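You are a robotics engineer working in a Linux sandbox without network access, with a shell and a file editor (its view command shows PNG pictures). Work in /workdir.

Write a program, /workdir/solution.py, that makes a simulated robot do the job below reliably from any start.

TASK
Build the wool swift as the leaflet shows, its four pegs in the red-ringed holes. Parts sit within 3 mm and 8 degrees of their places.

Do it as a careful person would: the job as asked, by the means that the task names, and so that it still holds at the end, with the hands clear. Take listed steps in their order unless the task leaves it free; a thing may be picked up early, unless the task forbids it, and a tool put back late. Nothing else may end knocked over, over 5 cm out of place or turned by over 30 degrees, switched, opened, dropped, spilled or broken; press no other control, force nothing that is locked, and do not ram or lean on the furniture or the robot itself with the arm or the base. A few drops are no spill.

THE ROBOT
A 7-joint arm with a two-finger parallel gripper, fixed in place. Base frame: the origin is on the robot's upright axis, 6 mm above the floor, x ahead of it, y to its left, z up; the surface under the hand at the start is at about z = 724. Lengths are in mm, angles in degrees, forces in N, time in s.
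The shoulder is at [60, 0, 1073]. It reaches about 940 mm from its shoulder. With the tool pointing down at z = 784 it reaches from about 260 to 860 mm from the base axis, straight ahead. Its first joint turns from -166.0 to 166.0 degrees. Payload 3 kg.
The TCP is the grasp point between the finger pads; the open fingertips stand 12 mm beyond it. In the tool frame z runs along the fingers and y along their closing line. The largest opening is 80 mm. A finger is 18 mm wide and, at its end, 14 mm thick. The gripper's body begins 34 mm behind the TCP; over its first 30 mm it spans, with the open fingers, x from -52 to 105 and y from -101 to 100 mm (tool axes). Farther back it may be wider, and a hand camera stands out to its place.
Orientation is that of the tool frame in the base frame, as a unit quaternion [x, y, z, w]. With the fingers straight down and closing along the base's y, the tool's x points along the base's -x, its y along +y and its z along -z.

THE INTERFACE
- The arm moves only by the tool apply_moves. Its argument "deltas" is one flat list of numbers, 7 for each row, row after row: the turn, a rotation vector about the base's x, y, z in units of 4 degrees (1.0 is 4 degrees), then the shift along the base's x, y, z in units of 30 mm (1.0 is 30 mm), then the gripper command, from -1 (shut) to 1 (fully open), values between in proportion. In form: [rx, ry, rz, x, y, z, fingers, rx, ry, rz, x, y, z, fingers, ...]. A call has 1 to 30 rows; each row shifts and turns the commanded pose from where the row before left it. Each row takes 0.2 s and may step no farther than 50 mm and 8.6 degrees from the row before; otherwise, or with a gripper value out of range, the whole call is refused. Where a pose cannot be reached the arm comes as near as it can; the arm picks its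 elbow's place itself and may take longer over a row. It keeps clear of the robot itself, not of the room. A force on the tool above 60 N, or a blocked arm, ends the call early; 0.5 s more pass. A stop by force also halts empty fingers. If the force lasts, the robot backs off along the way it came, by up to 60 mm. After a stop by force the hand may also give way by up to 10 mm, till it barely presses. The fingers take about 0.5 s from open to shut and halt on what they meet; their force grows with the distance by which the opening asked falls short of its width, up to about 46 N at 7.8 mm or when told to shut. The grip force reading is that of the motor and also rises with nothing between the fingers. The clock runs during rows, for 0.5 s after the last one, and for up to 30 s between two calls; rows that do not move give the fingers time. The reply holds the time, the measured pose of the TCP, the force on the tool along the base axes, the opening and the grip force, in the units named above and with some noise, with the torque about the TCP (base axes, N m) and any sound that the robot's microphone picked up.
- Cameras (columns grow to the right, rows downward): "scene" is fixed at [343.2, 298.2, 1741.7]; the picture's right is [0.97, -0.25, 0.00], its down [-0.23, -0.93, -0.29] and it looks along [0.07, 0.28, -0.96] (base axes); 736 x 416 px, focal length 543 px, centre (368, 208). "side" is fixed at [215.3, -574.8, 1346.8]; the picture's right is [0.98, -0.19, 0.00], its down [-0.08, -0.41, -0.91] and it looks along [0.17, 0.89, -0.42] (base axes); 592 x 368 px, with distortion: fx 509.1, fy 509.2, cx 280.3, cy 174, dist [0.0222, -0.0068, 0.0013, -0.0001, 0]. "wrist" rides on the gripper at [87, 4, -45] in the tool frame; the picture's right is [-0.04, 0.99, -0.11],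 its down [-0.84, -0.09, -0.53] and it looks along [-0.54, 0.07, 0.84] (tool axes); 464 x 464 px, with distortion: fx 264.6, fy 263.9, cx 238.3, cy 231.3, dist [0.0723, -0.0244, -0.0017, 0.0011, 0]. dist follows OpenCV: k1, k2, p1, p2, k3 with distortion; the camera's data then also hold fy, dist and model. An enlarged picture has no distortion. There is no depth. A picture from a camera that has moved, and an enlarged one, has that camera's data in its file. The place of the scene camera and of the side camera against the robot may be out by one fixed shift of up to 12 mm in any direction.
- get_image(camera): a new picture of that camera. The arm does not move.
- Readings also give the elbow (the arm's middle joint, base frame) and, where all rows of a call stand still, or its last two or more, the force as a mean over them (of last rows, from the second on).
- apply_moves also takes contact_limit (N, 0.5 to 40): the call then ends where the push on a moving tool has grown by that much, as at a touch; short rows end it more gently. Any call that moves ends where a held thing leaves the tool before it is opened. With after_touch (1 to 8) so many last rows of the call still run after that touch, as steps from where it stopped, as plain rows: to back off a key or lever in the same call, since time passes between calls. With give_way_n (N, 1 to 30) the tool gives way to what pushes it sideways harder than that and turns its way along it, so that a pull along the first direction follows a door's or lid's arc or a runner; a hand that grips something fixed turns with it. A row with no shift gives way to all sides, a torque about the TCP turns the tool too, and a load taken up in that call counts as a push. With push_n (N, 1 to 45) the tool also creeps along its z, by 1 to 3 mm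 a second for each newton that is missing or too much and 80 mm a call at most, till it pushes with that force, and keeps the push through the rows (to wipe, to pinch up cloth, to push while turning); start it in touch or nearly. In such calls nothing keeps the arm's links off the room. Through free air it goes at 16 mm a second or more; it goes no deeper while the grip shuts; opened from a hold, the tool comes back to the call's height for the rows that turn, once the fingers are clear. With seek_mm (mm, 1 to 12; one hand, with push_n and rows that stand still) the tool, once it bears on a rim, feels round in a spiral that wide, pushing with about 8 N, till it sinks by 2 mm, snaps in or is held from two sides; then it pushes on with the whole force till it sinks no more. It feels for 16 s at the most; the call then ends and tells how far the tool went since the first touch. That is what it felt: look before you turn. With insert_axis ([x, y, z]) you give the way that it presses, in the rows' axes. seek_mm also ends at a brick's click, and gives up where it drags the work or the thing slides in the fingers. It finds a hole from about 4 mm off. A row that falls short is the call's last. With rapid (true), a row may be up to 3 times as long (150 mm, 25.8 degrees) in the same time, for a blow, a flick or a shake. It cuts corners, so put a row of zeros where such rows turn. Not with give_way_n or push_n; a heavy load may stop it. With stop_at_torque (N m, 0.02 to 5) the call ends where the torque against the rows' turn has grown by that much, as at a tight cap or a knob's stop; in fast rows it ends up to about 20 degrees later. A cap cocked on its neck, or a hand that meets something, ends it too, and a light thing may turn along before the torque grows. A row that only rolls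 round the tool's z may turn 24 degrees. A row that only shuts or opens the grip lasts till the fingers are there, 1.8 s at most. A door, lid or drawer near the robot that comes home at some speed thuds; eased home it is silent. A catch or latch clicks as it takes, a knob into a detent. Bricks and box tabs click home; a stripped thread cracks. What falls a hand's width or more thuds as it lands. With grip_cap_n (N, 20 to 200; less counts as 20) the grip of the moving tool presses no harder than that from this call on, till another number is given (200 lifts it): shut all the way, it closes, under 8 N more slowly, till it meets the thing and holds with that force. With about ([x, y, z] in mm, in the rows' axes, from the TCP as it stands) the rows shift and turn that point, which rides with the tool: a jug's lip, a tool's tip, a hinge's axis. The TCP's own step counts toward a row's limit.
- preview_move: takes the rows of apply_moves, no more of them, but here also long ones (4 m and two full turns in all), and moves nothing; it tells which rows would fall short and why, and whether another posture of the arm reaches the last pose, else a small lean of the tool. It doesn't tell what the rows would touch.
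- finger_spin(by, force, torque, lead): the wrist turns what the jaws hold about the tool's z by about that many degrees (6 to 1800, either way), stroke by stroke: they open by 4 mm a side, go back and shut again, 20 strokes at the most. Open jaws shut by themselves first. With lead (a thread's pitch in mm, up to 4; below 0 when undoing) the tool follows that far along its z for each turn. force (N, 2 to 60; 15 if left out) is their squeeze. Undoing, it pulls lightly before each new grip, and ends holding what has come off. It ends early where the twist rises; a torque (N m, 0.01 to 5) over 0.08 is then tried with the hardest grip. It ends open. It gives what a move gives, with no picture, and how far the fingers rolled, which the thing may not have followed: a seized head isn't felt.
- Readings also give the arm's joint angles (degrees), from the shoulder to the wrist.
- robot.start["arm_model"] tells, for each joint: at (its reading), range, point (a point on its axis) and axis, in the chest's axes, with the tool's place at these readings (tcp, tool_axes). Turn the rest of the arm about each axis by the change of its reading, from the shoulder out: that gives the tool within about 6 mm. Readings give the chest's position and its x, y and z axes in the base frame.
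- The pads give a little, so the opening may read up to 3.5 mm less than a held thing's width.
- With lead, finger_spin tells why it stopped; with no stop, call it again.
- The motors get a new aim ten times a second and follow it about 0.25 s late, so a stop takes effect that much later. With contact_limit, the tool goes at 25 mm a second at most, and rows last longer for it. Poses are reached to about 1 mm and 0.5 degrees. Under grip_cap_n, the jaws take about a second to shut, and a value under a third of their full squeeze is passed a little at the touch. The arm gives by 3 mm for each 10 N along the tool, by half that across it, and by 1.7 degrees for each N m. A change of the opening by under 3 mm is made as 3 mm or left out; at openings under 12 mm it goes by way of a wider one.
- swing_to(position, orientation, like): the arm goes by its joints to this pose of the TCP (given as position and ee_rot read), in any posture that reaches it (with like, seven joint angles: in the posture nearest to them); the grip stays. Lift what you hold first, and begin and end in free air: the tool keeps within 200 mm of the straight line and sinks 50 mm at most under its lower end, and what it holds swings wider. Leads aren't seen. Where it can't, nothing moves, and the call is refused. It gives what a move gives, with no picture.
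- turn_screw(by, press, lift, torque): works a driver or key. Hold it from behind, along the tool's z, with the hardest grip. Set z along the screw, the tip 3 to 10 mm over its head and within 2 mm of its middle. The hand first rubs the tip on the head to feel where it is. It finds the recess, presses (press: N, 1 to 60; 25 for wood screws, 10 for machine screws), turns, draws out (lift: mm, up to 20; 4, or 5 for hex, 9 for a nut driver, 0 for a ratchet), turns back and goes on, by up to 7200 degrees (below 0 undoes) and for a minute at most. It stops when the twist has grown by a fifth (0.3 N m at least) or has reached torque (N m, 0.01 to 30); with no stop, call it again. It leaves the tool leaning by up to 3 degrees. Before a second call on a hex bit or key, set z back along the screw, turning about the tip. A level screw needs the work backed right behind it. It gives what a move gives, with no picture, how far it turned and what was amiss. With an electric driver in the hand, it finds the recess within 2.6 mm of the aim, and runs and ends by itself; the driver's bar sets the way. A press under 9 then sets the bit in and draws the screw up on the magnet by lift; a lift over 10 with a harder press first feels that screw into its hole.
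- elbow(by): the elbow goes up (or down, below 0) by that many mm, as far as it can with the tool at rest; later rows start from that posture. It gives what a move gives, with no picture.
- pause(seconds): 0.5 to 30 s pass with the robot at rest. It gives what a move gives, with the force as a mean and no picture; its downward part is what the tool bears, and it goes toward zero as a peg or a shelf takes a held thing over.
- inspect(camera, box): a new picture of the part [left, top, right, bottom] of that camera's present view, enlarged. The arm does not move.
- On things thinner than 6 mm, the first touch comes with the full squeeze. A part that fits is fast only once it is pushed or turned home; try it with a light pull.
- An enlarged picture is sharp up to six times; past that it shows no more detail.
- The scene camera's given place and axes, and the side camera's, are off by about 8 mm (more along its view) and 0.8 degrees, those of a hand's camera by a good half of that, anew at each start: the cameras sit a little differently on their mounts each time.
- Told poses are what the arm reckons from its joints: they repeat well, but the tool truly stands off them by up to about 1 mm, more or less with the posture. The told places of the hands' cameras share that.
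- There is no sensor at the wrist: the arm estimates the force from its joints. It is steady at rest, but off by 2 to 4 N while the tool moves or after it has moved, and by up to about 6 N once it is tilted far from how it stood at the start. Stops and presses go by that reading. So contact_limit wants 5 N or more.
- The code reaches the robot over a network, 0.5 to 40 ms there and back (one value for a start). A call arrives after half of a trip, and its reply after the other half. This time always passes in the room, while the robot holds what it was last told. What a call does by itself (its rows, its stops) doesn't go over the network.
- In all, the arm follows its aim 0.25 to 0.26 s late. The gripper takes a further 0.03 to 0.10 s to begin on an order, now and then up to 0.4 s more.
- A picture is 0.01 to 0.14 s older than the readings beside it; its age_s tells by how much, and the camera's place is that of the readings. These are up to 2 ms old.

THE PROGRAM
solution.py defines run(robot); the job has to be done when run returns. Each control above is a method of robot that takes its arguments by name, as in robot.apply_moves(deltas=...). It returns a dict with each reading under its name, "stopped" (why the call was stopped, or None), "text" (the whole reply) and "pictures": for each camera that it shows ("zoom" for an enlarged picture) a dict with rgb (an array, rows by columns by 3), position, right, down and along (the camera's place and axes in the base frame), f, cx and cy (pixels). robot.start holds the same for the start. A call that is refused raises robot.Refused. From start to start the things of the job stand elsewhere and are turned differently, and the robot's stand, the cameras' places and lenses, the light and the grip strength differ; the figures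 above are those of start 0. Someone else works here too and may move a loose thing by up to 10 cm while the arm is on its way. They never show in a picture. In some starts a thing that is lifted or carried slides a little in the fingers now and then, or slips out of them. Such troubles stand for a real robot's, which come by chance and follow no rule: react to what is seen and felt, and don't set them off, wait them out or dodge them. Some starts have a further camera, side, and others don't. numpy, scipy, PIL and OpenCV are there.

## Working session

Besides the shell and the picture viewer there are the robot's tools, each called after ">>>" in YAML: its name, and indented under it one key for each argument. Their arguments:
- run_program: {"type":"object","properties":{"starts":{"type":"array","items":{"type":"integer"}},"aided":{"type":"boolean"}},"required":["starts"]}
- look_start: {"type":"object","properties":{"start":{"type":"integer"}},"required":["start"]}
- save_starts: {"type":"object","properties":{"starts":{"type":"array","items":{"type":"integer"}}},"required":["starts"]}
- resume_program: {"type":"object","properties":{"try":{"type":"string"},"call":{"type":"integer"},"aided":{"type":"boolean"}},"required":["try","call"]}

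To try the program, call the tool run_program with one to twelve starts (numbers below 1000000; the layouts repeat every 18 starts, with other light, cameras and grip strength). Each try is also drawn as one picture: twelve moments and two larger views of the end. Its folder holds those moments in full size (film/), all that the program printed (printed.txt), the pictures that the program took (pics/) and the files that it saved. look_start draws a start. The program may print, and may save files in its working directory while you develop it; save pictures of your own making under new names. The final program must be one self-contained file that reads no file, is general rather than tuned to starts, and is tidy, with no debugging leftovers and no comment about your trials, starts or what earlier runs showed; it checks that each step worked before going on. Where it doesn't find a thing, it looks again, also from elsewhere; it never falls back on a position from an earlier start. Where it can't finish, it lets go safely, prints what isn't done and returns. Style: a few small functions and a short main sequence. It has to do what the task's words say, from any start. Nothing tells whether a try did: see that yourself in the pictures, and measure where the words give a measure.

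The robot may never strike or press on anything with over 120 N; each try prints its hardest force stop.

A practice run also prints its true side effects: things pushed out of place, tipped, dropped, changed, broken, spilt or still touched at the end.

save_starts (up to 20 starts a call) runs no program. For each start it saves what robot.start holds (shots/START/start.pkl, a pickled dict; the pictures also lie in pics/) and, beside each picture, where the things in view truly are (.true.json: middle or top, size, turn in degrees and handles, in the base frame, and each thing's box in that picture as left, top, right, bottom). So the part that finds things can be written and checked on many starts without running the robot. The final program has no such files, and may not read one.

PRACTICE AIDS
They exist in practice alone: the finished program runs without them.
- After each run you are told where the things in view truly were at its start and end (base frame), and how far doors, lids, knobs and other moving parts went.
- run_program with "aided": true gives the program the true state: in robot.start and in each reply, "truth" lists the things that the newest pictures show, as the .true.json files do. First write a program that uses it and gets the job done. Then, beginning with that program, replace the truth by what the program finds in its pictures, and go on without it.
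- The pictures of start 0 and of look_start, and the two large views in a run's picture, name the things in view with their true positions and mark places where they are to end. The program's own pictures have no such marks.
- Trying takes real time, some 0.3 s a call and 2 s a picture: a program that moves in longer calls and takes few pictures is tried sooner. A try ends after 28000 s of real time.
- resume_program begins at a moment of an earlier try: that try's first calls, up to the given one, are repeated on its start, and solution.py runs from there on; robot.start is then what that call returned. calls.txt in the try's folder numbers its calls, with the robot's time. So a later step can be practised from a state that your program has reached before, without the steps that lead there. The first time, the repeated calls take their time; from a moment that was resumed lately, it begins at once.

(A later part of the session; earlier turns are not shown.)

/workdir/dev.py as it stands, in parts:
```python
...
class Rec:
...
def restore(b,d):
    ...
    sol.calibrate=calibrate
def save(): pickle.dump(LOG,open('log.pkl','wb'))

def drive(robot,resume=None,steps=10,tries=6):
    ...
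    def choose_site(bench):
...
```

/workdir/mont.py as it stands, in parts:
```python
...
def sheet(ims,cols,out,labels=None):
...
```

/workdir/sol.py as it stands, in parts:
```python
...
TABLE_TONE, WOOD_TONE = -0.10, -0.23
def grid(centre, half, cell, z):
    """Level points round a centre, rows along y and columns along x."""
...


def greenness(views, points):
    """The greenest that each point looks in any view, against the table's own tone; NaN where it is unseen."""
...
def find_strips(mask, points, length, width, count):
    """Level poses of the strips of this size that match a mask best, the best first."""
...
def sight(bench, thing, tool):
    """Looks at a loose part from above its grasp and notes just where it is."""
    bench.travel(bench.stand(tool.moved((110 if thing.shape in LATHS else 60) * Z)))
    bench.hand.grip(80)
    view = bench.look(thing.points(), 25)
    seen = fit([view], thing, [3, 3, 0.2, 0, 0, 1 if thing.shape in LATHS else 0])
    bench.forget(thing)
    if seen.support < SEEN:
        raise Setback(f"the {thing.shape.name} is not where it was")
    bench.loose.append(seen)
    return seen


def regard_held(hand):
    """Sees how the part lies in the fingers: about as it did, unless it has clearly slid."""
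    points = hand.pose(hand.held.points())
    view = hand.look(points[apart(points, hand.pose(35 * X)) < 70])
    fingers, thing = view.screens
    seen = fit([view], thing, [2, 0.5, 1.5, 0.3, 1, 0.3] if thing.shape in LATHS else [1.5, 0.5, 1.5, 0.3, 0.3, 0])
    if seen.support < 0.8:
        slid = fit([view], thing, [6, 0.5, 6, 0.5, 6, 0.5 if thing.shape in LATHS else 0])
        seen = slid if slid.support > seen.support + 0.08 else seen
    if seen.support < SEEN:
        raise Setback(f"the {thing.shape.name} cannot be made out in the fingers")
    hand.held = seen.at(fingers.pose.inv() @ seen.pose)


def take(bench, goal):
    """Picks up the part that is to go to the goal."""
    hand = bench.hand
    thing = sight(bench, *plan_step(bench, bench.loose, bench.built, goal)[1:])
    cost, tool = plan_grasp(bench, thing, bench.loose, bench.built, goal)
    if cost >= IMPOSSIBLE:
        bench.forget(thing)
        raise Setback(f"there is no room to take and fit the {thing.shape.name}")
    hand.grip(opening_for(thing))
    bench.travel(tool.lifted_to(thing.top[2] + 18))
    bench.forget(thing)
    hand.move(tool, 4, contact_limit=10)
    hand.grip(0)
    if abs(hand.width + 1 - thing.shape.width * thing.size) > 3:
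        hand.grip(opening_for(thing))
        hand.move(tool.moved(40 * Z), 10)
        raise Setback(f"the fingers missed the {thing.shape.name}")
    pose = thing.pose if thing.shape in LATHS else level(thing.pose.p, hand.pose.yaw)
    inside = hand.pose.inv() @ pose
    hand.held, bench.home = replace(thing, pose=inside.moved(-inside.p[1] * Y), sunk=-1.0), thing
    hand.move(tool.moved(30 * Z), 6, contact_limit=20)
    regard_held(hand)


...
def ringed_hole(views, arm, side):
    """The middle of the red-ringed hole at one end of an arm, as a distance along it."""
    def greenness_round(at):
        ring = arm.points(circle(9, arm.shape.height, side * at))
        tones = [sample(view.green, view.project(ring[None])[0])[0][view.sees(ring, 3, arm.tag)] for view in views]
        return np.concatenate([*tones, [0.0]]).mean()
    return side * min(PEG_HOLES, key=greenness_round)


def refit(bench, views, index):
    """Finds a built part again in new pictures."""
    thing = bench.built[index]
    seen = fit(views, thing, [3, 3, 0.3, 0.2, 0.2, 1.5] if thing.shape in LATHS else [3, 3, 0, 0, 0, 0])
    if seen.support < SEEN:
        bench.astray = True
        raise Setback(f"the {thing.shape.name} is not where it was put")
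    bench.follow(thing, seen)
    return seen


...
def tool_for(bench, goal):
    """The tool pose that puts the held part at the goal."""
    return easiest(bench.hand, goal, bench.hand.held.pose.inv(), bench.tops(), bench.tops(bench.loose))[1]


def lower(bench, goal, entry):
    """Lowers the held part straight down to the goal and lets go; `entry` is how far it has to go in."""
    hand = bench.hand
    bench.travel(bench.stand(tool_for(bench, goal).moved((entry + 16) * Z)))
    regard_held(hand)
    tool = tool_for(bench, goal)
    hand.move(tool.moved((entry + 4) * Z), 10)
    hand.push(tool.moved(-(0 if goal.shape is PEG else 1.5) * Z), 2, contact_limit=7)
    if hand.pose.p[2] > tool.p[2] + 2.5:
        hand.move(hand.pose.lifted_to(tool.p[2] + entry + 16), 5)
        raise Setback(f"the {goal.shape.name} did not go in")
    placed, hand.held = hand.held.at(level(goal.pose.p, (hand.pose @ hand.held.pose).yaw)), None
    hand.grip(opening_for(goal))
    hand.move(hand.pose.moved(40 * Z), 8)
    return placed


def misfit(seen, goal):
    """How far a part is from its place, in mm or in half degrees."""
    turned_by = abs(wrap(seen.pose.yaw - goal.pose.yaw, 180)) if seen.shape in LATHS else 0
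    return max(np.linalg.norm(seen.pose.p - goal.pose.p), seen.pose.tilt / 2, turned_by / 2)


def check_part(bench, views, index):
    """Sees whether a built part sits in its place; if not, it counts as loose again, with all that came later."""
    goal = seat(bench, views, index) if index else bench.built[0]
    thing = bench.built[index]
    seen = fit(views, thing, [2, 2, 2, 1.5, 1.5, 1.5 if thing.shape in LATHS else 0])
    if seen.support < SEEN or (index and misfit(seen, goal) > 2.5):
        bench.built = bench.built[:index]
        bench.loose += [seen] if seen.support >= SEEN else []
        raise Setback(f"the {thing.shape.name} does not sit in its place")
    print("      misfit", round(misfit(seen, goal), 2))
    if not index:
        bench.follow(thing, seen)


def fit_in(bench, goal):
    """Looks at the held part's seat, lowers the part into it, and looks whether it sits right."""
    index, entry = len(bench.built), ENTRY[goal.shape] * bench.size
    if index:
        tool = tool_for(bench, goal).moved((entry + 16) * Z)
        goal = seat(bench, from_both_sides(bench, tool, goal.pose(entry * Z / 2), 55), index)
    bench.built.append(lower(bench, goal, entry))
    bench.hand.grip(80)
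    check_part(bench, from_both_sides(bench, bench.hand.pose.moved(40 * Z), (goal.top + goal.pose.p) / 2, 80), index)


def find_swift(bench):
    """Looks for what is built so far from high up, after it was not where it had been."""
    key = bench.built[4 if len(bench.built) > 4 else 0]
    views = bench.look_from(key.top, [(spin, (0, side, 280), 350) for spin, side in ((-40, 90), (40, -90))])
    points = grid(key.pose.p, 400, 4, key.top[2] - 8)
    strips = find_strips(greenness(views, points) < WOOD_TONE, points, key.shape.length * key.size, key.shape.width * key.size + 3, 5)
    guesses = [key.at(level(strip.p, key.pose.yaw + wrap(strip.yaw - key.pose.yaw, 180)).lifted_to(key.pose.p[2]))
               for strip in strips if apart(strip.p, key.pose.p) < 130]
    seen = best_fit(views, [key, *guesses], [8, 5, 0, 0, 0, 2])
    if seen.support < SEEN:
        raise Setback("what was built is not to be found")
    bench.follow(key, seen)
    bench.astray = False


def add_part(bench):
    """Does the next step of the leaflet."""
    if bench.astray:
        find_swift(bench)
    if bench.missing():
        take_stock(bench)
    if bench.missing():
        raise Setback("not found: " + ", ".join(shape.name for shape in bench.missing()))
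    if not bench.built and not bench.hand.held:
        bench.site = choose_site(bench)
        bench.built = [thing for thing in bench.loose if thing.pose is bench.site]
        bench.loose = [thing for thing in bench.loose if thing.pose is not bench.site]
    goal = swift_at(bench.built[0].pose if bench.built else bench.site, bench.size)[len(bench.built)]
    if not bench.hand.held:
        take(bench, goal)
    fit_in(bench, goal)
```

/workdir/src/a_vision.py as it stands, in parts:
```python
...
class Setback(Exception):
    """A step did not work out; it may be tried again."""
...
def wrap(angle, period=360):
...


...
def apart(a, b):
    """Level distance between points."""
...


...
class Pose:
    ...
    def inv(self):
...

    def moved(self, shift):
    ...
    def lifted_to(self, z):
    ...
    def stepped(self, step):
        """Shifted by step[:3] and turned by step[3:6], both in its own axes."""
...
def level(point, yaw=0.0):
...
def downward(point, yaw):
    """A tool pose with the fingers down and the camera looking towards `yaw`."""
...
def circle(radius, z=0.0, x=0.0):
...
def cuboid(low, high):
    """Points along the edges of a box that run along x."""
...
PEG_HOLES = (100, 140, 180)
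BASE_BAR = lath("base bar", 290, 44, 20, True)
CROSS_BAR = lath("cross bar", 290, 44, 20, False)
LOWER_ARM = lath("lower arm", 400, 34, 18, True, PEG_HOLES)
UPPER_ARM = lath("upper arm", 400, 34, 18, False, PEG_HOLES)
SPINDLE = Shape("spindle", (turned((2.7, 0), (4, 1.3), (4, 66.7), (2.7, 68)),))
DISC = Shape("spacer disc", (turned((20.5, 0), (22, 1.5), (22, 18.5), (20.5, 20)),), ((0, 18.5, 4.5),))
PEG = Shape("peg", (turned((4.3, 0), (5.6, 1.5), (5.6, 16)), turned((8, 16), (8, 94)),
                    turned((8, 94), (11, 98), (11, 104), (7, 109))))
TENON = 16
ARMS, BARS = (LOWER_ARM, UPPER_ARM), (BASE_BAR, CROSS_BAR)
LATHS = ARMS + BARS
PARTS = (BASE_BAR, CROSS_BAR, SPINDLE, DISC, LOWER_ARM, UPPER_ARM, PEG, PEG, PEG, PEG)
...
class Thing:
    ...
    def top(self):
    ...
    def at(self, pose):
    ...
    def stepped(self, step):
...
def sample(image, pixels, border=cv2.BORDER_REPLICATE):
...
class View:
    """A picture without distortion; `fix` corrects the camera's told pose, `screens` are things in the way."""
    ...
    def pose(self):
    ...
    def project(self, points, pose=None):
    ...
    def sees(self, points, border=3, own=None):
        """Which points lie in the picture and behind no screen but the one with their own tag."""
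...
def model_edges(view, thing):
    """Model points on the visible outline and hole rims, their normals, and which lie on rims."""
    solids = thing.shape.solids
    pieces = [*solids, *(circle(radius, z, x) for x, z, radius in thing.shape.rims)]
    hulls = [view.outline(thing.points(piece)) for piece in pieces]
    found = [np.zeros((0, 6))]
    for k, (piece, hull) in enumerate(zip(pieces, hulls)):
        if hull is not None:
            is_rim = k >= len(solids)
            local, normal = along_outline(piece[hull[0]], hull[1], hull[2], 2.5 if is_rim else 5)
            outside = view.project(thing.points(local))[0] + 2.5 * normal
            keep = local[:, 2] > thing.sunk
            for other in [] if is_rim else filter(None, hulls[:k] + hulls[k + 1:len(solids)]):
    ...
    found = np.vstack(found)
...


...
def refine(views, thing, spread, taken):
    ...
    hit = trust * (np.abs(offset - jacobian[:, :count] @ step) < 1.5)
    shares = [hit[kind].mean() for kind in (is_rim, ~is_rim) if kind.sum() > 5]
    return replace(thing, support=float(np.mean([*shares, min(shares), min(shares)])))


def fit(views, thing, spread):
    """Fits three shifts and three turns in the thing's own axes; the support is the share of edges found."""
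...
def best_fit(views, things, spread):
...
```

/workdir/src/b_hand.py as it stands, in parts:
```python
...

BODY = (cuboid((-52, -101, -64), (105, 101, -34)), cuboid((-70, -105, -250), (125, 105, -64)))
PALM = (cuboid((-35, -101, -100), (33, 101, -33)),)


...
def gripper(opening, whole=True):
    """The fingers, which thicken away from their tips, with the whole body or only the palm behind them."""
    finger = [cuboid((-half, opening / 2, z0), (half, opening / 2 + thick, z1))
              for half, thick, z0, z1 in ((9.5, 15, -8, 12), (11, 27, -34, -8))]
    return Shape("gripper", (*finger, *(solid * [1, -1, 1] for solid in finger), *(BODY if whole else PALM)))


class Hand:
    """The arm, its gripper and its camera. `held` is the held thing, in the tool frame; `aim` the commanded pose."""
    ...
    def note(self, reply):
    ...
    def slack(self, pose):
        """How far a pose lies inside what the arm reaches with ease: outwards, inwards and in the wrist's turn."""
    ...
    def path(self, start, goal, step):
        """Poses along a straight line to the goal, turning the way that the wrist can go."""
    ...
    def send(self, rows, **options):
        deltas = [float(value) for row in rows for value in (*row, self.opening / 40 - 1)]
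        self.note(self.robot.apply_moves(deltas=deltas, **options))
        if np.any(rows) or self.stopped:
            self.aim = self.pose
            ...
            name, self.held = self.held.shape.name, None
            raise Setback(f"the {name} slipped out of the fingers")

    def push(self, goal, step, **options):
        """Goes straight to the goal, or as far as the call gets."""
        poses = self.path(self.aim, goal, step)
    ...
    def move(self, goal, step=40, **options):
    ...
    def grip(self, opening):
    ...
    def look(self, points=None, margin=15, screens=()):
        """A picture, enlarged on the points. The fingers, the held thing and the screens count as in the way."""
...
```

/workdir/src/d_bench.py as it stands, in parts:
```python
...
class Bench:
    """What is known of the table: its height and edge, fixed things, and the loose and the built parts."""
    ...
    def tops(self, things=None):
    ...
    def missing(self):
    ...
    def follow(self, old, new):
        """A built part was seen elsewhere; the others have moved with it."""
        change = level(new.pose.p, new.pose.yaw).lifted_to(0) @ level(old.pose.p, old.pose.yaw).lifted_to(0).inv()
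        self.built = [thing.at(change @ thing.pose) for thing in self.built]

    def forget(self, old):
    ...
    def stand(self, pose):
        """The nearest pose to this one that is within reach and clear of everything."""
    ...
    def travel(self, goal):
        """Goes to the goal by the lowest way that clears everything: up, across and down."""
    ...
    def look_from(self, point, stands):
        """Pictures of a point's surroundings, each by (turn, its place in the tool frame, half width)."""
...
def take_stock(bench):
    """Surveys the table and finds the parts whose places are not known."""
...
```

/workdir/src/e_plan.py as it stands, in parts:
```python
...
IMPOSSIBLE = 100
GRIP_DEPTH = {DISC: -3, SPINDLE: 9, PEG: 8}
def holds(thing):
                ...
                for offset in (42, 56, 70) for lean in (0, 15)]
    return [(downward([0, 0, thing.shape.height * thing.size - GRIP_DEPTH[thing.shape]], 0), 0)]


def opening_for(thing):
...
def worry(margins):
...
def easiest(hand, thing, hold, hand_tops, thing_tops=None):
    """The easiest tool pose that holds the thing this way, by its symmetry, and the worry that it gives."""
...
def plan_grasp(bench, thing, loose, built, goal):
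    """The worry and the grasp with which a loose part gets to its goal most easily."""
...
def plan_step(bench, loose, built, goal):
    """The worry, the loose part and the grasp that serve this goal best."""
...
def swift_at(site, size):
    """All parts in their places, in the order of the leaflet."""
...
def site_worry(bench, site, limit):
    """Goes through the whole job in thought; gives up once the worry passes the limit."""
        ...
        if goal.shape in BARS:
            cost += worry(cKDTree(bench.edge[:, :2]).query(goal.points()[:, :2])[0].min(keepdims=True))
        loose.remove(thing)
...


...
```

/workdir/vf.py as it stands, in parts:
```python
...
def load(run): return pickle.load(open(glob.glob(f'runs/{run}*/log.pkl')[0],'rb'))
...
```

>>> run_program:
  starts: [0]

```text
start 0: the program ran to its end; ended at 111 s after 46 calls; force stops 0; side effects: none; picture: runs/016_start0/film.png
truly, at the start (base frame, mm): swift base bar middle [377.0, 530.0, 734.0], turned 121.0 degrees; swift cross bar middle [354.0, 363.0, 734.0], turned 135.0 degrees; steel spindle middle [632.0, 271.0, 762.0], turned -40.0 degrees; swift spacer disc middle [553.0, 228.0, 734.0], turned -149.0 degrees; swift arm middle [284.0, 745.0, 733.0], turned 49.0 degrees; swift arm middle [188.0, 817.0, 733.0], turned 56.0 degrees; swift peg middle [663.0, 369.0, 782.0], turned -44.0 degrees; swift peg middle [700.0, 333.0, 782.0], turned -44.0 degrees; swift peg middle [700.0, 408.0, 782.0], turned -44.0 degrees; swift peg middle [737.0, 372.0, 782.0], turned -44.0 degrees
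truly, at the end (base frame, mm): swift base bar middle [377.0, 530.0, 734.0], turned 121.0 degrees; swift cross bar middle [354.0, 363.0, 734.0], turned 135.0 degrees; steel spindle middle [632.0, 271.0, 762.0], turned -40.0 degrees; swift spacer disc middle [553.0, 228.0, 734.0], turned -149.0 degrees; swift arm middle [284.0, 745.0, 733.0], turned 49.0 degrees; swift arm middle [188.0, 817.0, 733.0], turned 56.0 degrees; swift peg middle [663.0, 369.0, 782.0], turned -44.0 degrees; swift peg middle [700.0, 333.0, 782.0], turned -44.0 degrees; swift peg middle [700.0, 408.0, 782.0], turned -44.0 degrees; swift peg middle [737.0, 372.0, 782.0], turned -44.0 degrees
p=[640.0, 39.5, 853.7] e=[ 0.1 -0.4 -0.2] F=[-0.3, 1.0, 1.6] w=10.1 j=[121, -46, -122, 120, -14, 37, 92]  
      [34] t=78.7 apply  n=4 p=[639.9, 40.1, 763.6] e=[-0.1 -0.  -0.6] F=[0.4, -0.1, 2.1] w=10.1 j=[120, -66, -125, 114, -12, 35, 80]  
      [35] t=82.3 apply {'contact_limit': 6} n=19 p=[640.3, 39.3, 739.4] e=[0. 0. 0.] F=[-0.3, 0.0, 3.1] w=10.1 j=[121, -69, -128, 112, -13, 34, 78] STOP stopped in row 16: the force on the tool changed by as much as was ask 
LEAN 45 height 15.5 box 15.2 stopped in row 16: the force on the tool
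      [36] t=83.7 apply  n=4 p=[640.2, 40.3, 854.2] e=[-0.1  1.   0.3] F=[0.7, 0.8, 2.4] w=10.1 j=[114, -58, -117, 118, -8, 41, 83]  
      [37] t=85.0 apply  n=4 p=[639.7, 40.4, 771.8] e=[-0.3  0.8 -0.1] F=[2.6, -0.3, 1.6] w=10.1 j=[116, -72, -122, 111, -8, 41, 74]  
      [38] t=89.3 apply {'contact_limit': 6} n=23 p=[639.8, 39.8, 738.7] e=[0. 0. 0.] F=[1.7, 1.1, 1.8] w=10.1 j=[117, -75, -125, 109, -8, 40, 72] STOP stopped in row 19: the force on the tool changed by as much as was ask 
LEAN 55 height 14.8 box 23.1 stopped in row 19: the force on the tool
      [39] t=90.6 apply  n=4 p=[640.1, 40.5, 853.9] e=[0.3 0.7 0. ] F=[1.6, -0.3, 1.2] w=10.1 j=[111, -65, -115, 116, -4, 44, 78]  
      [40] t=91.9 apply  n=3 p=[639.3, 40.4, 781.3] e=[-0.6  0.6 -0.4] F=[2.1, 1.3, 2.4] w=10.1 j=[112, -78, -120, 109, -3, 46, 69]  
      [41] t=97.5 apply {'contact_limit': 6} n=28 p=[640.4, 40.1, 737.5] e=[0. 0. 0.] F=[1.7, 0.4, 3.9] w=10.1 j=[115, -82, -123, 105, -4, 46, 66] STOP stopped in row 26: the force on the tool changed by as much as was ask 
LEAN 65 height 13.6 box 32.8 stopped in row 26: the force on the tool
      [42] t=98.9 apply  n=4 p=[639.4, 40.4, 854.1] e=[-1.   0.3  0.2] F=[1.7, 0.8, 1.7] w=10.1 j=[109, -72, -114, 113, 0, 48, 73]  
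      [43] t=100.0 apply  n=3 p=[639.3, 40.8, 789.9] e=[-1.1  0.9 -0.7] F=[3.1, -0.4, 2.3] w=10.1 j=[110, -84, -118, 106, 1, 53, 65]  
      [44] t=106.4 apply {'contact_limit': 6} n=30 p=[640.0, 40.5, 736.2] e=[0. 0. 0.] F=[2.7, -0.6, 4.5] w=10.1 j=[114, -87, -123, 100, 3, 53, 60] STOP stopped in row 30: the force on the tool changed by as much as was ask 
LEAN 75 height 12.3 box 41.7 stopped in row 30: the force on the tool
      [45] t=107.7 apply  n=4 p=[639.4, 40.0, 853.2] e=[-0.6 -0.5 -0.7] F=[2.4, 0.0, 1.4] w=10.1 j=[108, -77, -115, 110, 7, 53, 66]  
      [46] t=110.7 apply  n=12 p=[639.5, 40.3, 873.6] e=[-0.7  0.1 -0.5] F=[-0.9, -0.1, -0.1] w=10.1 j=[145, -28, -140, 120, -28, 41, 112]
```

```bash
cd /workdir && grep -E "LEAN|SETB|STOP" runs/016_start0/printed.txt | cut -c1-190; python3 - <<'E'
from dev import *
import cv2
ims=[]
for k in range(3):
    pic,p,R=pickle.load(open(f'runs/016_start0/h{k}.pkl','rb')); v=sol.View(pic,np.zeros(6)); pose=sol.Pose(p,R)
    im=cv2.resize(v.rgb,None,fx=1.5,fy=1.5,interpolation=cv2.INTER_CUBIC)
    for zz in range(0,-260,-50):
      for a in range(-100,151,50):
        for pt in ([a,0,zz],[0,a,zz]):
            q=(v.project(pose(np.array(pt,float)))[0]+.5)*1.5; cv2.circle(im,(int(q[0]),int(q[1])),2,(255,0,0) if pt[1]==0 else (0,0,255),-1)
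    ims.append(Image.fromarray(im))
sheet(ims,3,'/tmp/s.png')
E
```

```text
      [10] t=18.9 apply {'contact_limit': 6} n=19 p=[639.6, 39.9, 736.7] e=[0. 0. 0.] F=[-0.1, 0.7, 0.7] w=10.1 j=[139, -54, -137, 112, -60, 40, -49] STOP stopped in row 17: the force on the
LEAN 0 height 12.8 box 14 stopped in row 17: the force on the tool
      [13] t=25.2 apply {'contact_limit': 6} n=19 p=[639.9, 40.1, 739.1] e=[0. 0. 0.] F=[1.1, 0.3, 0.6] w=10.1 j=[126, -63, -129, 113, -48, 35, -66] STOP stopped in row 15: the force on the 
LEAN -20 height 15.2 box 14.5 stopped in row 15: the force on the tool
      [16] t=32.1 apply {'contact_limit': 6} n=23 p=[640.5, 39.3, 739.7] e=[0. 0. 0.] F=[-0.1, 0.7, 1.9] w=10.1 j=[120, -70, -125, 112, -43, 36, -75] STOP stopped in row 19: the force on the
LEAN -30 height 15.8 box 23.1 stopped in row 19: the force on the tool
      [20] t=42.2 apply {'contact_limit': 6} n=7 p=[640.1, 39.7, 739.8] e=[0. 0. 0.] F=[0.2, 0.8, 2.0] w=10.1 j=[113, -81, -120, 110, -37, 40, -86] STOP stopped in row 3: the force on the to
LEAN -45 height 15.9 box 50.2 stopped in row 3: the force on the tool 
      [24] t=54.8 apply {'contact_limit': 6} n=18 p=[640.2, 40.1, 738.1] e=[0. 0. 0.] F=[0.4, 0.8, 4.0] w=10.1 j=[111, -87, -119, 106, -20, 45, -103] STOP stopped in row 15: the force on the
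LEAN -60 height 14.2 box 73.9 stopped in row 15: the force on the tool
      [29] t=69.5 apply {'contact_limit': 6} n=19 p=[640.4, 40.2, 736.9] e=[0. 0. 0.] F=[-1.4, 0.9, 1.2] w=10.1 j=[157, -44, -155, 115, -37, 29, 119] STOP stopped in row 17: the force on the
LEAN 0 height 13.0 box 14 stopped in row 17: the force on the tool
      [32] t=76.1 apply {'contact_limit': 6} n=19 p=[639.9, 39.9, 739.6] e=[0. 0. 0.] F=[-0.1, 0.5, 3.3] w=10.1 j=[130, -58, -134, 115, -19, 29, 90] STOP stopped in row 15: the force on the 
LEAN 30 height 15.7 box 15.1 stopped in row 15: the force on the tool
      [35] t=82.3 apply {'contact_limit': 6} n=19 p=[640.3, 39.3, 739.4] e=[0. 0. 0.] F=[-0.3, 0.0, 3.1] w=10.1 j=[121, -69, -128, 112, -13, 34, 78] STOP stopped in row 16: the force on the 
LEAN 45 height 15.5 box 15.2 stopped in row 16: the force on the tool
      [38] t=89.3 apply {'contact_limit': 6} n=23 p=[639.8, 39.8, 738.7] e=[0. 0. 0.] F=[1.7, 1.1, 1.8] w=10.1 j=[117, -75, -125, 109, -8, 40, 72] STOP stopped in row 19: the force on the to
LEAN 55 height 14.8 box 23.1 stopped in row 19: the force on the tool
      [41] t=97.5 apply {'contact_limit': 6} n=28 p=[640.4, 40.1, 737.5] e=[0. 0. 0.] F=[1.7, 0.4, 3.9] w=10.1 j=[115, -82, -123, 105, -4, 46, 66] STOP stopped in row 26: the force on the to
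LEAN 65 height 13.6 box 32.8 stopped in row 26: the force on the tool
      [44] t=106.4 apply {'contact_limit': 6} n=30 p=[640.0, 40.5, 736.2] e=[0. 0. 0.] F=[2.7, -0.6, 4.5] w=10.1 j=[114, -87, -123, 100, 3, 53, 60] STOP stopped in row 30: the force on the t
LEAN 75 height 12.3 box 41.7 stopped in row 30: the force on the tool
```

View /tmp/s.png

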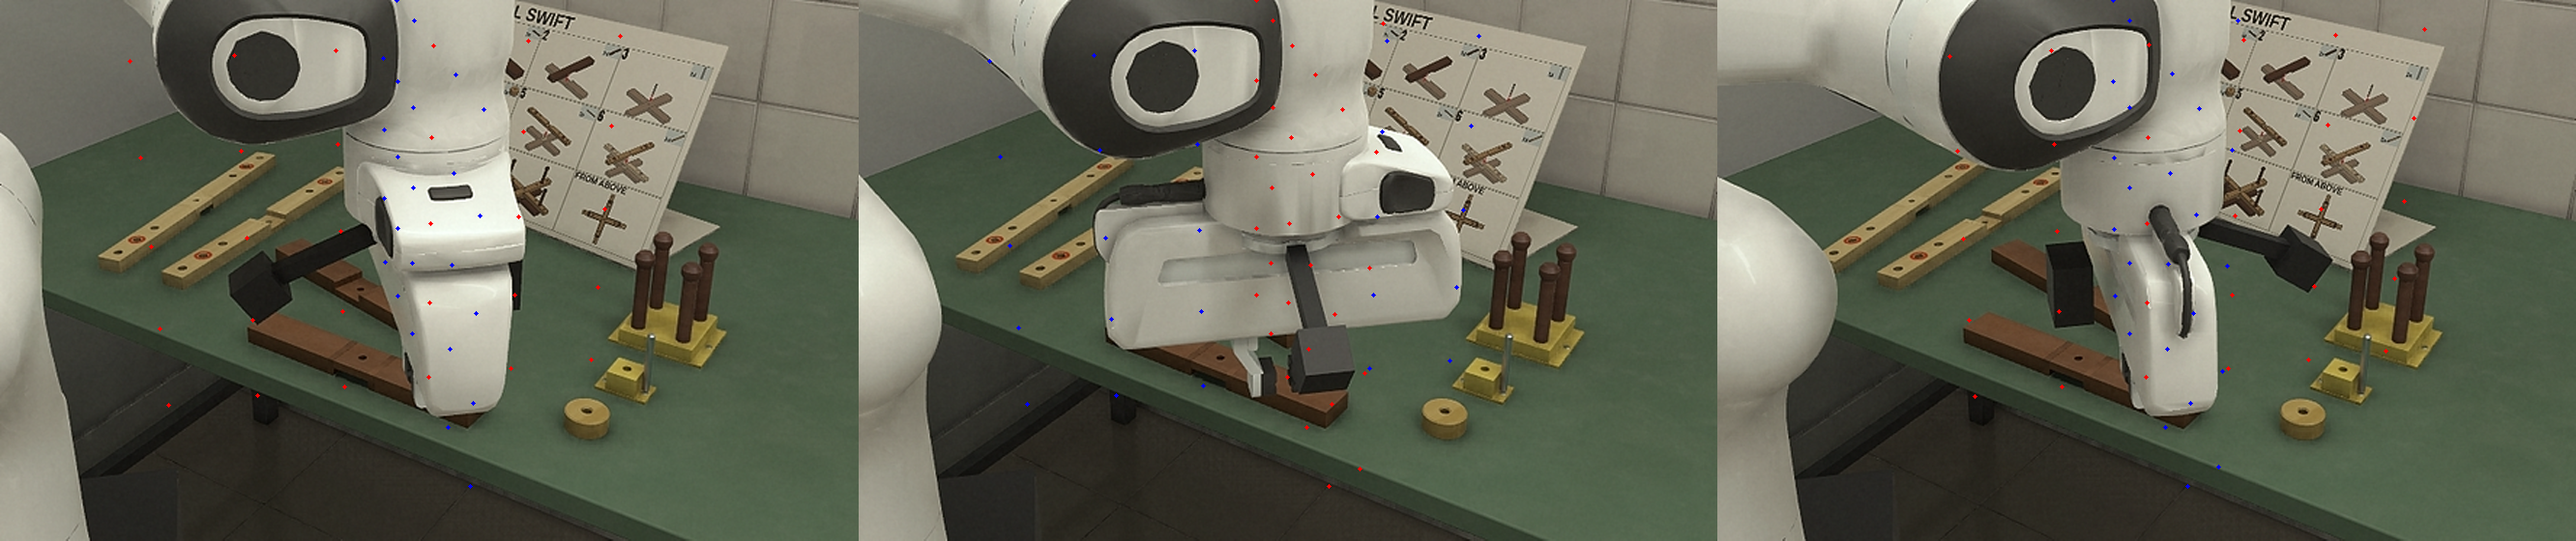

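View /workdir/runs/016_start0/film.png

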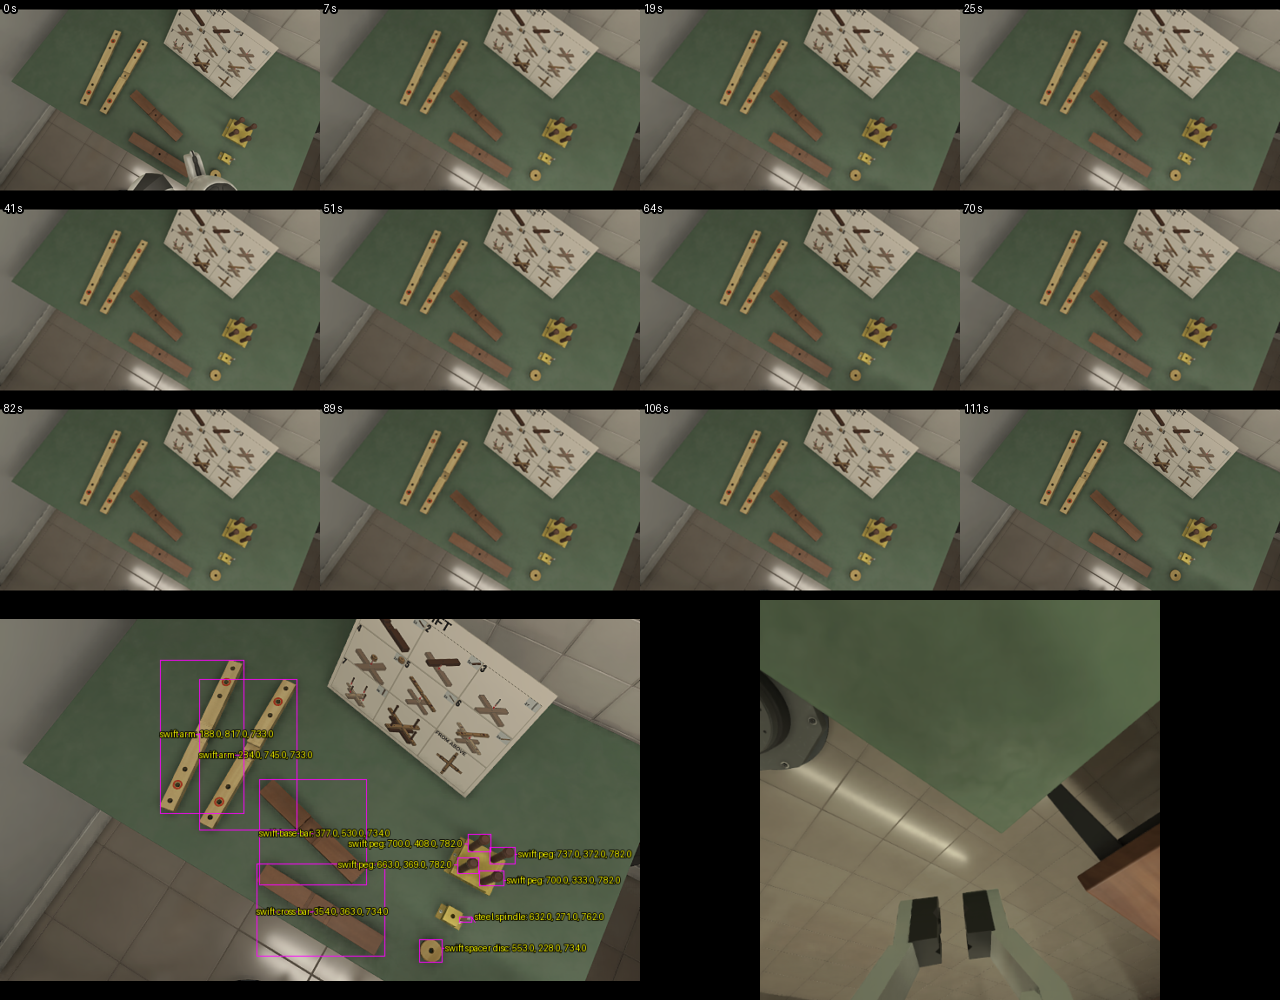

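```bash
cd /workdir && cp -r src src_v1 && python3 - <<'E'
import re
def sub(f,a,b):
    s=open(f).read(); assert s.count(a)==1,(f,a,s.count(a)); open(f,'w').write(s.replace(a,b))
# rims only count where their middle is in sight
sub('src/a_vision.py','''    solids = thing.shape.solids
    pieces = [*solids, *(circle(radius, z, x) for x, z, radius in thing.shape.rims)]
''','''    solids = thing.shape.solids
    pieces = [*solids, *(circle(radius, z, x) for x, z, radius in thing.shape.rims
                         if view.sees(thing.points([[x, 0, z]]), 3, thing.tag)[0])]
''')
sub('src/a_vision.py','if kind.sum() > 5]','if kind.sum() > 9] or [0]')
sub('src/b_hand.py','''BODY = (cuboid((-52, -101, -64), (105, 101, -34)), cuboid((-70, -105, -250), (125, 105, -64)))
PALM = (cuboid((-35, -101, -100), (33, 101, -33)),)
''','''PALM = (cuboid((-34, -102, -107), (34, 102, -33)),)
FITTINGS = (cuboid((-54, -24, -107), (-34, 24, -50)), cuboid((34, -14, -107), (70, 16, -55)),
            cuboid((70, -20, -75), (108, 26, -31)), cuboid((-55, -105, -260), (55, 105, -107)))
''')
sub('src/b_hand.py','''with the whole body or only the palm behind them."""''','''and the palm; if whole, with the camera and the wrist."""''')
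sub('src/b_hand.py','*(BODY if whole else PALM)))','*PALM, *FITTINGS * whole))')
sub('src/b_hand.py','''            raise Setback(f"the {name} slipped out of the fingers")
''','''            raise Setback(f"the {name} slipped out of the fingers")
        if self.held and abs(self.width - width) > 0.8:
            raise Setback(f"the {self.held.shape.name} has shifted in the fingers")
''')
sub('src/b_hand.py','''        self.note(self.robot.apply_moves(deltas=deltas, **options))
''','''        width = self.width
        self.note(self.robot.apply_moves(deltas=deltas, **options))
''')
sub('src/d_bench.py','''        """A built part was seen elsewhere; the others have moved with it."""
        change = level(new.pose.p, new.pose.yaw).lifted_to(0) @ level(old.pose.p, old.pose.yaw).lifted_to(0).inv()
        self.built = [thing.at(change @ thing.pose) for thing in self.built]
''','''        """A built lath was seen elsewhere; what it bears has moved with it."""
        change = level(new.pose.p, new.pose.yaw).lifted_to(0) @ level(old.pose.p, old.pose.yaw).lifted_to(0).inv()
        first = PARTS.index(LOWER_ARM) if old.shape in ARMS else 0
        self.built[first:] = [thing.at(change @ thing.pose) for thing in self.built[first:]]
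''')
sub('src/e_plan.py','''            cost += worry(cKDTree(bench.edge[:, :2]).query(goal.points()[:, :2])[0].min(keepdims=True))''',
'''            cost += 15 * (cKDTree(bench.edge[:, :2]).query(goal.points()[:, :2])[0].min() < 10)''')
sub('src/e_plan.py','''    return [(downward([0, 0, thing.shape.height * thing.size - GRIP_DEPTH[thing.shape]], 0), 0)]''',
'''    middle = downward([0, 0, thing.shape.height * thing.size - GRIP_DEPTH[thing.shape]], 0)
    return [(middle.stepped([0, 0, 0, 0, lean, 0]), abs(lean) / 30) for lean in ((0, -15) if thing.shape is DISC else (0,))]''')
E
cat > src/f_work.py <<'E'


# ---------------------------------------------------------------- taking parts

SEEN = 0.45


def sight(bench, thing, tool):
    """Looks at a loose part from above its grasp and notes just where it is."""
    bench.travel(bench.stand(tool.moved((110 if thing.shape in LATHS else 60) * Z)))
    bench.hand.grip(80)
    view = bench.look(thing.points(), 25)
    seen = fit([view], thing, [3, 3, 0.2, 0, 0, 1 if thing.shape in LATHS else 0])
    bench.forget(thing)
    if seen.support < SEEN:
        raise Setback(f"the {thing.shape.name} is not where it was")
    bench.loose.append(seen)
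    return seen


def regard_held(hand):
    """Sees how the part lies in the fingers: about as it did, unless it has clearly slid."""
    points = hand.pose(hand.held.points())
    view = hand.look(points[apart(points, hand.pose(35 * X)) < 70])
    fingers, thing = view.screens
    seen = fit([view], thing, [2, 0.5, 1.5, 0.3, 1, 0.3] if thing.shape in LATHS else [1.5, 0.5, 1.5, 0.3, 0.3, 0])
    if seen.support < 0.8:
        slid = best_fit([view], [thing.at(thing.pose.moved(-drop * Z)) for drop in (0, 8, 16)],
                        [6, 0.5, 4, 0.5, 6, 0.5] if thing.shape in LATHS else [5, 3, 4, 3, 5, 0])
        seen = slid if slid.support > seen.support + 0.08 else seen
    if seen.support < SEEN:
        raise Setback(f"the {thing.shape.name} cannot be made out in the fingers")
    hand.held = seen.at(fingers.pose.inv() @ seen.pose)


def take(bench, goal):
    """Picks up the part that is to go to the goal."""
    hand = bench.hand
    thing = sight(bench, *plan_step(bench, bench.loose, bench.built, goal)[1:])
    cost, tool = plan_grasp(bench, thing, bench.loose, bench.built, goal)
    if cost >= IMPOSSIBLE:
        bench.forget(thing)
        raise Setback(f"there is no room to take and fit the {thing.shape.name}")
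    hand.grip(opening_for(thing))
    bench.travel(tool.lifted_to(thing.top[2] + 18))
    bench.forget(thing)
    hand.move(tool, 4, contact_limit=10)
    hand.grip(0)
    if abs(hand.width + 1 - thing.shape.width * thing.size) > 3:
        hand.grip(opening_for(thing))
        hand.move(tool.moved(40 * Z), 10)
        raise Setback(f"the fingers missed the {thing.shape.name}")
    pose = thing.pose if thing.shape in LATHS else level(thing.pose.p, hand.pose.yaw)
    inside = hand.pose.inv() @ pose
    hand.held, bench.home = replace(thing, pose=inside.moved(-inside.p[1] * Y), sunk=-1.0), thing
    hand.move(tool.moved(30 * Z), 6, contact_limit=20)


# ---------------------------------------------------------------- fitting parts

ENTRY = {BASE_BAR: 2, CROSS_BAR: 20, SPINDLE: 17, DISC: 51, LOWER_ARM: 31, UPPER_ARM: 31, PEG: TENON}
BEARERS = ((), (0,), (0, 1), (0, 1), (0, 1), (4,), (4,), (4,), (5,), (5,))


def ringed_hole(views, arm, side):
    """The middle of the red-ringed hole at one end of an arm, as a distance along it."""
    def greenness_round(at):
        ring = arm.points(circle(9, arm.shape.height, side * at))
        tones = [sample(view.green, view.project(ring[None])[0])[0][view.sees(ring, 3, arm.tag)] for view in views]
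        return np.concatenate([*tones, [0.0]]).mean()
    return side * min(PEG_HOLES, key=greenness_round)


def refit(bench, views, index):
    """Finds a built lath again in new pictures."""
    thing = bench.built[index]
    seen = fit(views, thing, [3, 3, 0.3, 0.2, 0.2, 1.5])
    if seen.support < SEEN:
        bench.astray = True
        raise Setback(f"the {thing.shape.name} is not where it was put")
    bench.follow(thing, seen)


def spindle_top(bench, views):
    """The spindle has play in its hole and may lean a little."""
    seen = fit(views, bench.built[2], [0.7, 0.7, 0, 2, 2, 0])
    if seen.support < SEEN:
        raise Setback("the spindle cannot be made out")
    return seen.top


def seat(bench, views, index):
    """Where the part of this step belongs, by the pictures of the laths that bear it, and where it enters."""
    for bearer in BEARERS[index]:
        refit(bench, views, bearer)
    bearer, goal = bench.built[BEARERS[index][0]], swift_at(bench.built[0].pose, bench.size)[index]
    if goal.shape is PEG:
        side = np.sign(bearer.pose.inv()(goal.pose.p)[0])
        goal = goal.at(bearer.pose @ level(bench.size * np.array([ringed_hole(views, bearer, side), 0, 18 - TENON])))
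    elif goal.shape is UPPER_ARM:
        goal = goal.at(bearer.pose @ level([0, 0, 0], 90))
    if goal.shape in (DISC, LOWER_ARM):
        return goal, spindle_top(bench, views) - goal.pose.p
    return goal, ENTRY[goal.shape] * bench.size * Z


def from_both_sides(bench, tool, point, half):
    views = []
    for side in (-65, 65):
        bench.travel(bench.stand(tool.stepped([-20, side, 0, 0, 0, 0])))
        views.append(bench.look(point, half))
    return views


def tool_for(bench, goal):
    """The tool pose that puts the held part at the goal."""
    return easiest(bench.hand, goal, bench.hand.held.pose.inv(), bench.tops(), bench.tops(bench.loose))[1]


def lower(bench, goal, entry):
    """Lowers the held part to the goal and lets go; `entry` leads from the goal to where the part enters."""
    hand = bench.hand
    bench.travel(bench.stand(tool_for(bench, goal).moved(entry + 16 * Z)))
    regard_held(hand)
    tool = tool_for(bench, goal)
    hand.move(tool.moved(entry + 4 * Z), 10)
    hand.push(tool.moved(-(0 if goal.shape is PEG else 1.5) * Z), 2, contact_limit=7)
    if hand.pose.p[2] > tool.p[2] + 2.5:
        hand.move(hand.pose.lifted_to(tool.p[2] + entry[2] + 16), 5)
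        raise Setback(f"the {goal.shape.name} did not go in")
    placed, hand.held = hand.held.at(level(goal.pose.p, (hand.pose @ hand.held.pose).yaw)), None
    hand.grip(opening_for(goal))
    hand.move(hand.pose.moved(40 * Z), 8)
    return placed


def misfit(seen, goal):
    """How far a part is from its place, in mm or in half degrees."""
    turned_by = abs(wrap(seen.pose.yaw - goal.pose.yaw, 180)) if seen.shape in LATHS else 0
    return max(np.linalg.norm(seen.pose.p - goal.pose.p), seen.pose.tilt / 2, turned_by / 2)


def check_part(bench, views, index):
    """Sees whether a built part sits in its place; if not, it counts as loose again, with all that came later."""
    for bearer in BEARERS[index]:
        refit(bench, views, bearer)
    thing = bench.built[index]
    seen = fit(views, thing, [2, 2, 2, 1.5, 1.5, 1.5 if thing.shape in LATHS else 0])
    if seen.support < SEEN or (index and misfit(seen, thing) > 2.5):
        bench.built = bench.built[:index]
        bench.loose += [seen] if seen.support >= SEEN else []
        raise Setback(f"the {thing.shape.name} does not sit in its place")
    if not index:
        bench.follow(thing, seen)


def fit_in(bench, goal):
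    """Looks at the held part's seat, lowers the part into it, and looks whether it sits right."""
    index, entry = len(bench.built), ENTRY[goal.shape] * bench.size * Z
    regard_held(bench.hand)
    if index:
        tool = tool_for(bench, goal).moved(entry + 20 * Z)
        goal, entry = seat(bench, from_both_sides(bench, tool, goal.pose.p + entry / 2, 55), index)
    bench.built.append(lower(bench, goal, entry))
    bench.hand.grip(80)
    check_part(bench, from_both_sides(bench, bench.hand.pose.moved(40 * Z), (goal.top + goal.pose.p) / 2, 80), index)


def find_swift(bench):
    """Looks for what is built so far from high up, after it was not where it had been."""
    key = [thing for thing in bench.built if thing.shape in LATHS][-1]
    views = bench.look_from(key.top, [(spin, (0, side, 280), 350) for spin, side in ((-40, 90), (40, -90))])
    points = grid(key.pose.p, 400, 4, key.top[2] - 8)
    strips = find_strips(greenness(views, points) < WOOD_TONE, points, key.shape.length * key.size, key.shape.width * key.size + 3, 5)
    key = replace(key, shape=replace(key.shape, rims=key.shape.rims[1:]))
    guesses = [key.at(level(strip.p, key.pose.yaw + wrap(strip.yaw - key.pose.yaw, 180)).lifted_to(key.pose.p[2]))
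               for strip in strips if apart(strip.p, key.pose.p) < 130 and abs(wrap(strip.yaw - key.pose.yaw, 180)) < 45]
    seen = best_fit(views, [key, *guesses], [8, 5, 0, 0, 0, 2])
    if seen.support < SEEN:
        raise Setback("what was built is not to be found")
    bench.follow(key, seen)
    bench.astray = False


def add_part(bench):
    """Does the next step of the leaflet."""
    if bench.astray:
        find_swift(bench)
    if bench.missing():
        take_stock(bench)
    if bench.missing():
        raise Setback("not found: " + ", ".join(shape.name for shape in bench.missing()))
    if not bench.built and not bench.hand.held:
        bench.site = choose_site(bench)
        bench.built = [thing for thing in bench.loose if thing.pose is bench.site]
        bench.loose = [thing for thing in bench.loose if thing.pose is not bench.site]
    goal = swift_at(bench.built[0].pose if bench.built else bench.site, bench.size)[len(bench.built)]
    if not bench.hand.held:
        take(bench, goal)
    fit_in(bench, goal)
E
./build.sh && python3 - <<'E'
s=open('dev.py').read()
s=s.replace("def save():","""    mf0=sol.misfit
    def misfit(a,b):
        r=mf0(a,b); print('      misfit',round(r,2)); return r
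    sol.misfit=misfit
def save():""")
open('dev.py','w').write(s)
E
cat > solution.py <<'E'
import sys; sys.path.insert(0,'/workdir')
from dev import *
def run(robot): drive(robot)
E
python3 - <<'E'
from vf import *
import time
for run in ('014_start4','014_start14','014_start5','014_start7'):
    L=load(run)
    class R: start=L['start']
    b=sol.Bench(sol.Hand(R)); restore(b,L['states'][1][1]); t=time.time()
    s=sol.choose_site(b); print(run,s.p,s.yaw,sol.site_worry(b,s,np.inf),time.time()-t)
E
```

```text
014_start4 [305.35 540.4  722.47] 109.37730537571736 4.086146510250357 39.85276508331299
014_start14 [120.1 579.9 739.6] 50.00000000000001 3.6356316683342578 7.416683197021484
014_start5 [640.    0.2 736. ] 170.0 130.56806328896954 49.98941349983215
014_start7 [368.8  482.48 731.97] 34.3774736407386 2.9565123545299272 30.185280323028564
```

```bash
cd /workdir && cat > t11.py <<'E'
from vf import *
import time
def steps(b,site):
    loose,built=list(b.loose),[]
    for goal in sol.swift_at(site,b.size):
        cost,thing,tool=sol.plan_step(b,loose,built,goal); loose.remove(thing); built.append(goal)
        print('  ',goal.shape.name,round(cost,2),'slack',b.hand.slack(tool),'tilt',round(tool.tilt))
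if __name__=='__main__':
  for run in sys.argv[1:]:
    L=load(run)
    class R: start=L['start']
    b=sol.Bench(sol.Hand(R)); restore(b,L['states'][1][1]); t=time.time()
    s=sol.choose_site(b); print(run,s.p,s.yaw,sol.site_worry(b,s,np.inf),time.time()-t); steps(b,s)
E
python3 t11.py 014_start5 014_start4; python3 - <<'E'
import json,glob,numpy as np,pickle
for s in range(18):
    f=glob.glob(f'/workdir/shots/{s}/pics/*.true.json')
    if not f: print(s,'none'); continue
    T={}
    for g in f:
        d=json.load(open(g)); d=d if isinstance(d,list) else d.get('things',d)
        for t in d:
            T[t['name']+str(np.round(t.get('centre',t.get('middle'))))]=t
    print(s,[(t['name'][6:10],int(np.hypot(t['centre'][0]-60,t['centre'][1]))) for t in T.values()])
E
```

```text
014_start5 [640.    0.2 736. ] 170.0 130.56806328896954 45.21498727798462
   base bar 0.11 slack [ 16.01 518.21 150.94] tilt 0
   cross bar 0.33 slack [ 75.93 457.37  59.49] tilt 0
   spindle 0.08 slack [178.49 360.94 142.8 ] tilt 0
   spacer disc 128.88 slack [-31.38 567.48  73.84] tilt 0
   lower arm 0.34 slack [ 44.36 489.54  94.45] tilt 0
   upper arm 0.41 slack [297.11 230.3   90.28] tilt 0
   peg 0.27 slack [ 38.31 505.07 124.01] tilt 0
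   peg 0.06 slack [ 58.24 485.13 135.44] tilt 0
   peg 0.09 slack [107.36 435.95  47.08] tilt 0
   peg 0.0 slack [ 85.99 457.35 125.82] tilt 0
014_start4 [305.35 540.4  722.47] 109.37730537571736 4.086146510250357 36.90452694892883
   base bar 0.1 slack [154.28 374.52 150.14] tilt 0
   cross bar 1.28 slack [ -0.24 532.38 143.77] tilt 0
   spindle 0.06 slack [203.26 334.11 129.4 ] tilt 0
   spacer disc 1.2 slack [146.38 384.45  57.14] tilt 0
   lower arm 0.82 slack [ 37.37 494.14  42.62] tilt 0
   upper arm 0.43 slack [ 32.5  499.1   67.05] tilt 0
   peg 0.08 slack [109.84 432.82 128.73] tilt 0
   peg 0.05 slack [ 58.36 484.4   90.66] tilt 0
   peg 0.15 slack [118.58 424.05 122.46] tilt 0
   peg 0.0 slack [ 77.77 464.95 121.76] tilt 0
0 [('base', 617), ('cros', 467), ('spin', 632), ('spac', 543), ('arm', 777), ('arm', 826), ('peg', 706), ('peg', 721), ('peg', 758), ('peg', 772)]
1 none
2 none
3 none
4 [('base', 593), ('cros', 759), ('spin', 584), ('spac', 635), ('arm', 782), ('arm', 787), ('peg', 674), ('peg', 682), ('peg', 714), ('peg', 734)]
5 [('base', 741), ('cros', 751), ('spin', 611), ('spac', 818), ('arm', 699), ('arm', 501), ('peg', 686), ('peg', 708), ('peg', 735), ('peg', 755)]
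6 none
7 [('base', 572), ('cros', 551), ('spin', 551), ('spac', 536), ('arm', 735), ('arm', 766), ('peg', 636), ('peg', 651), ('peg', 686), ('peg', 699)]
8 none
9 none
10 none
11 none
12 none
13 none
14 none
15 none
16 none
17 none
```

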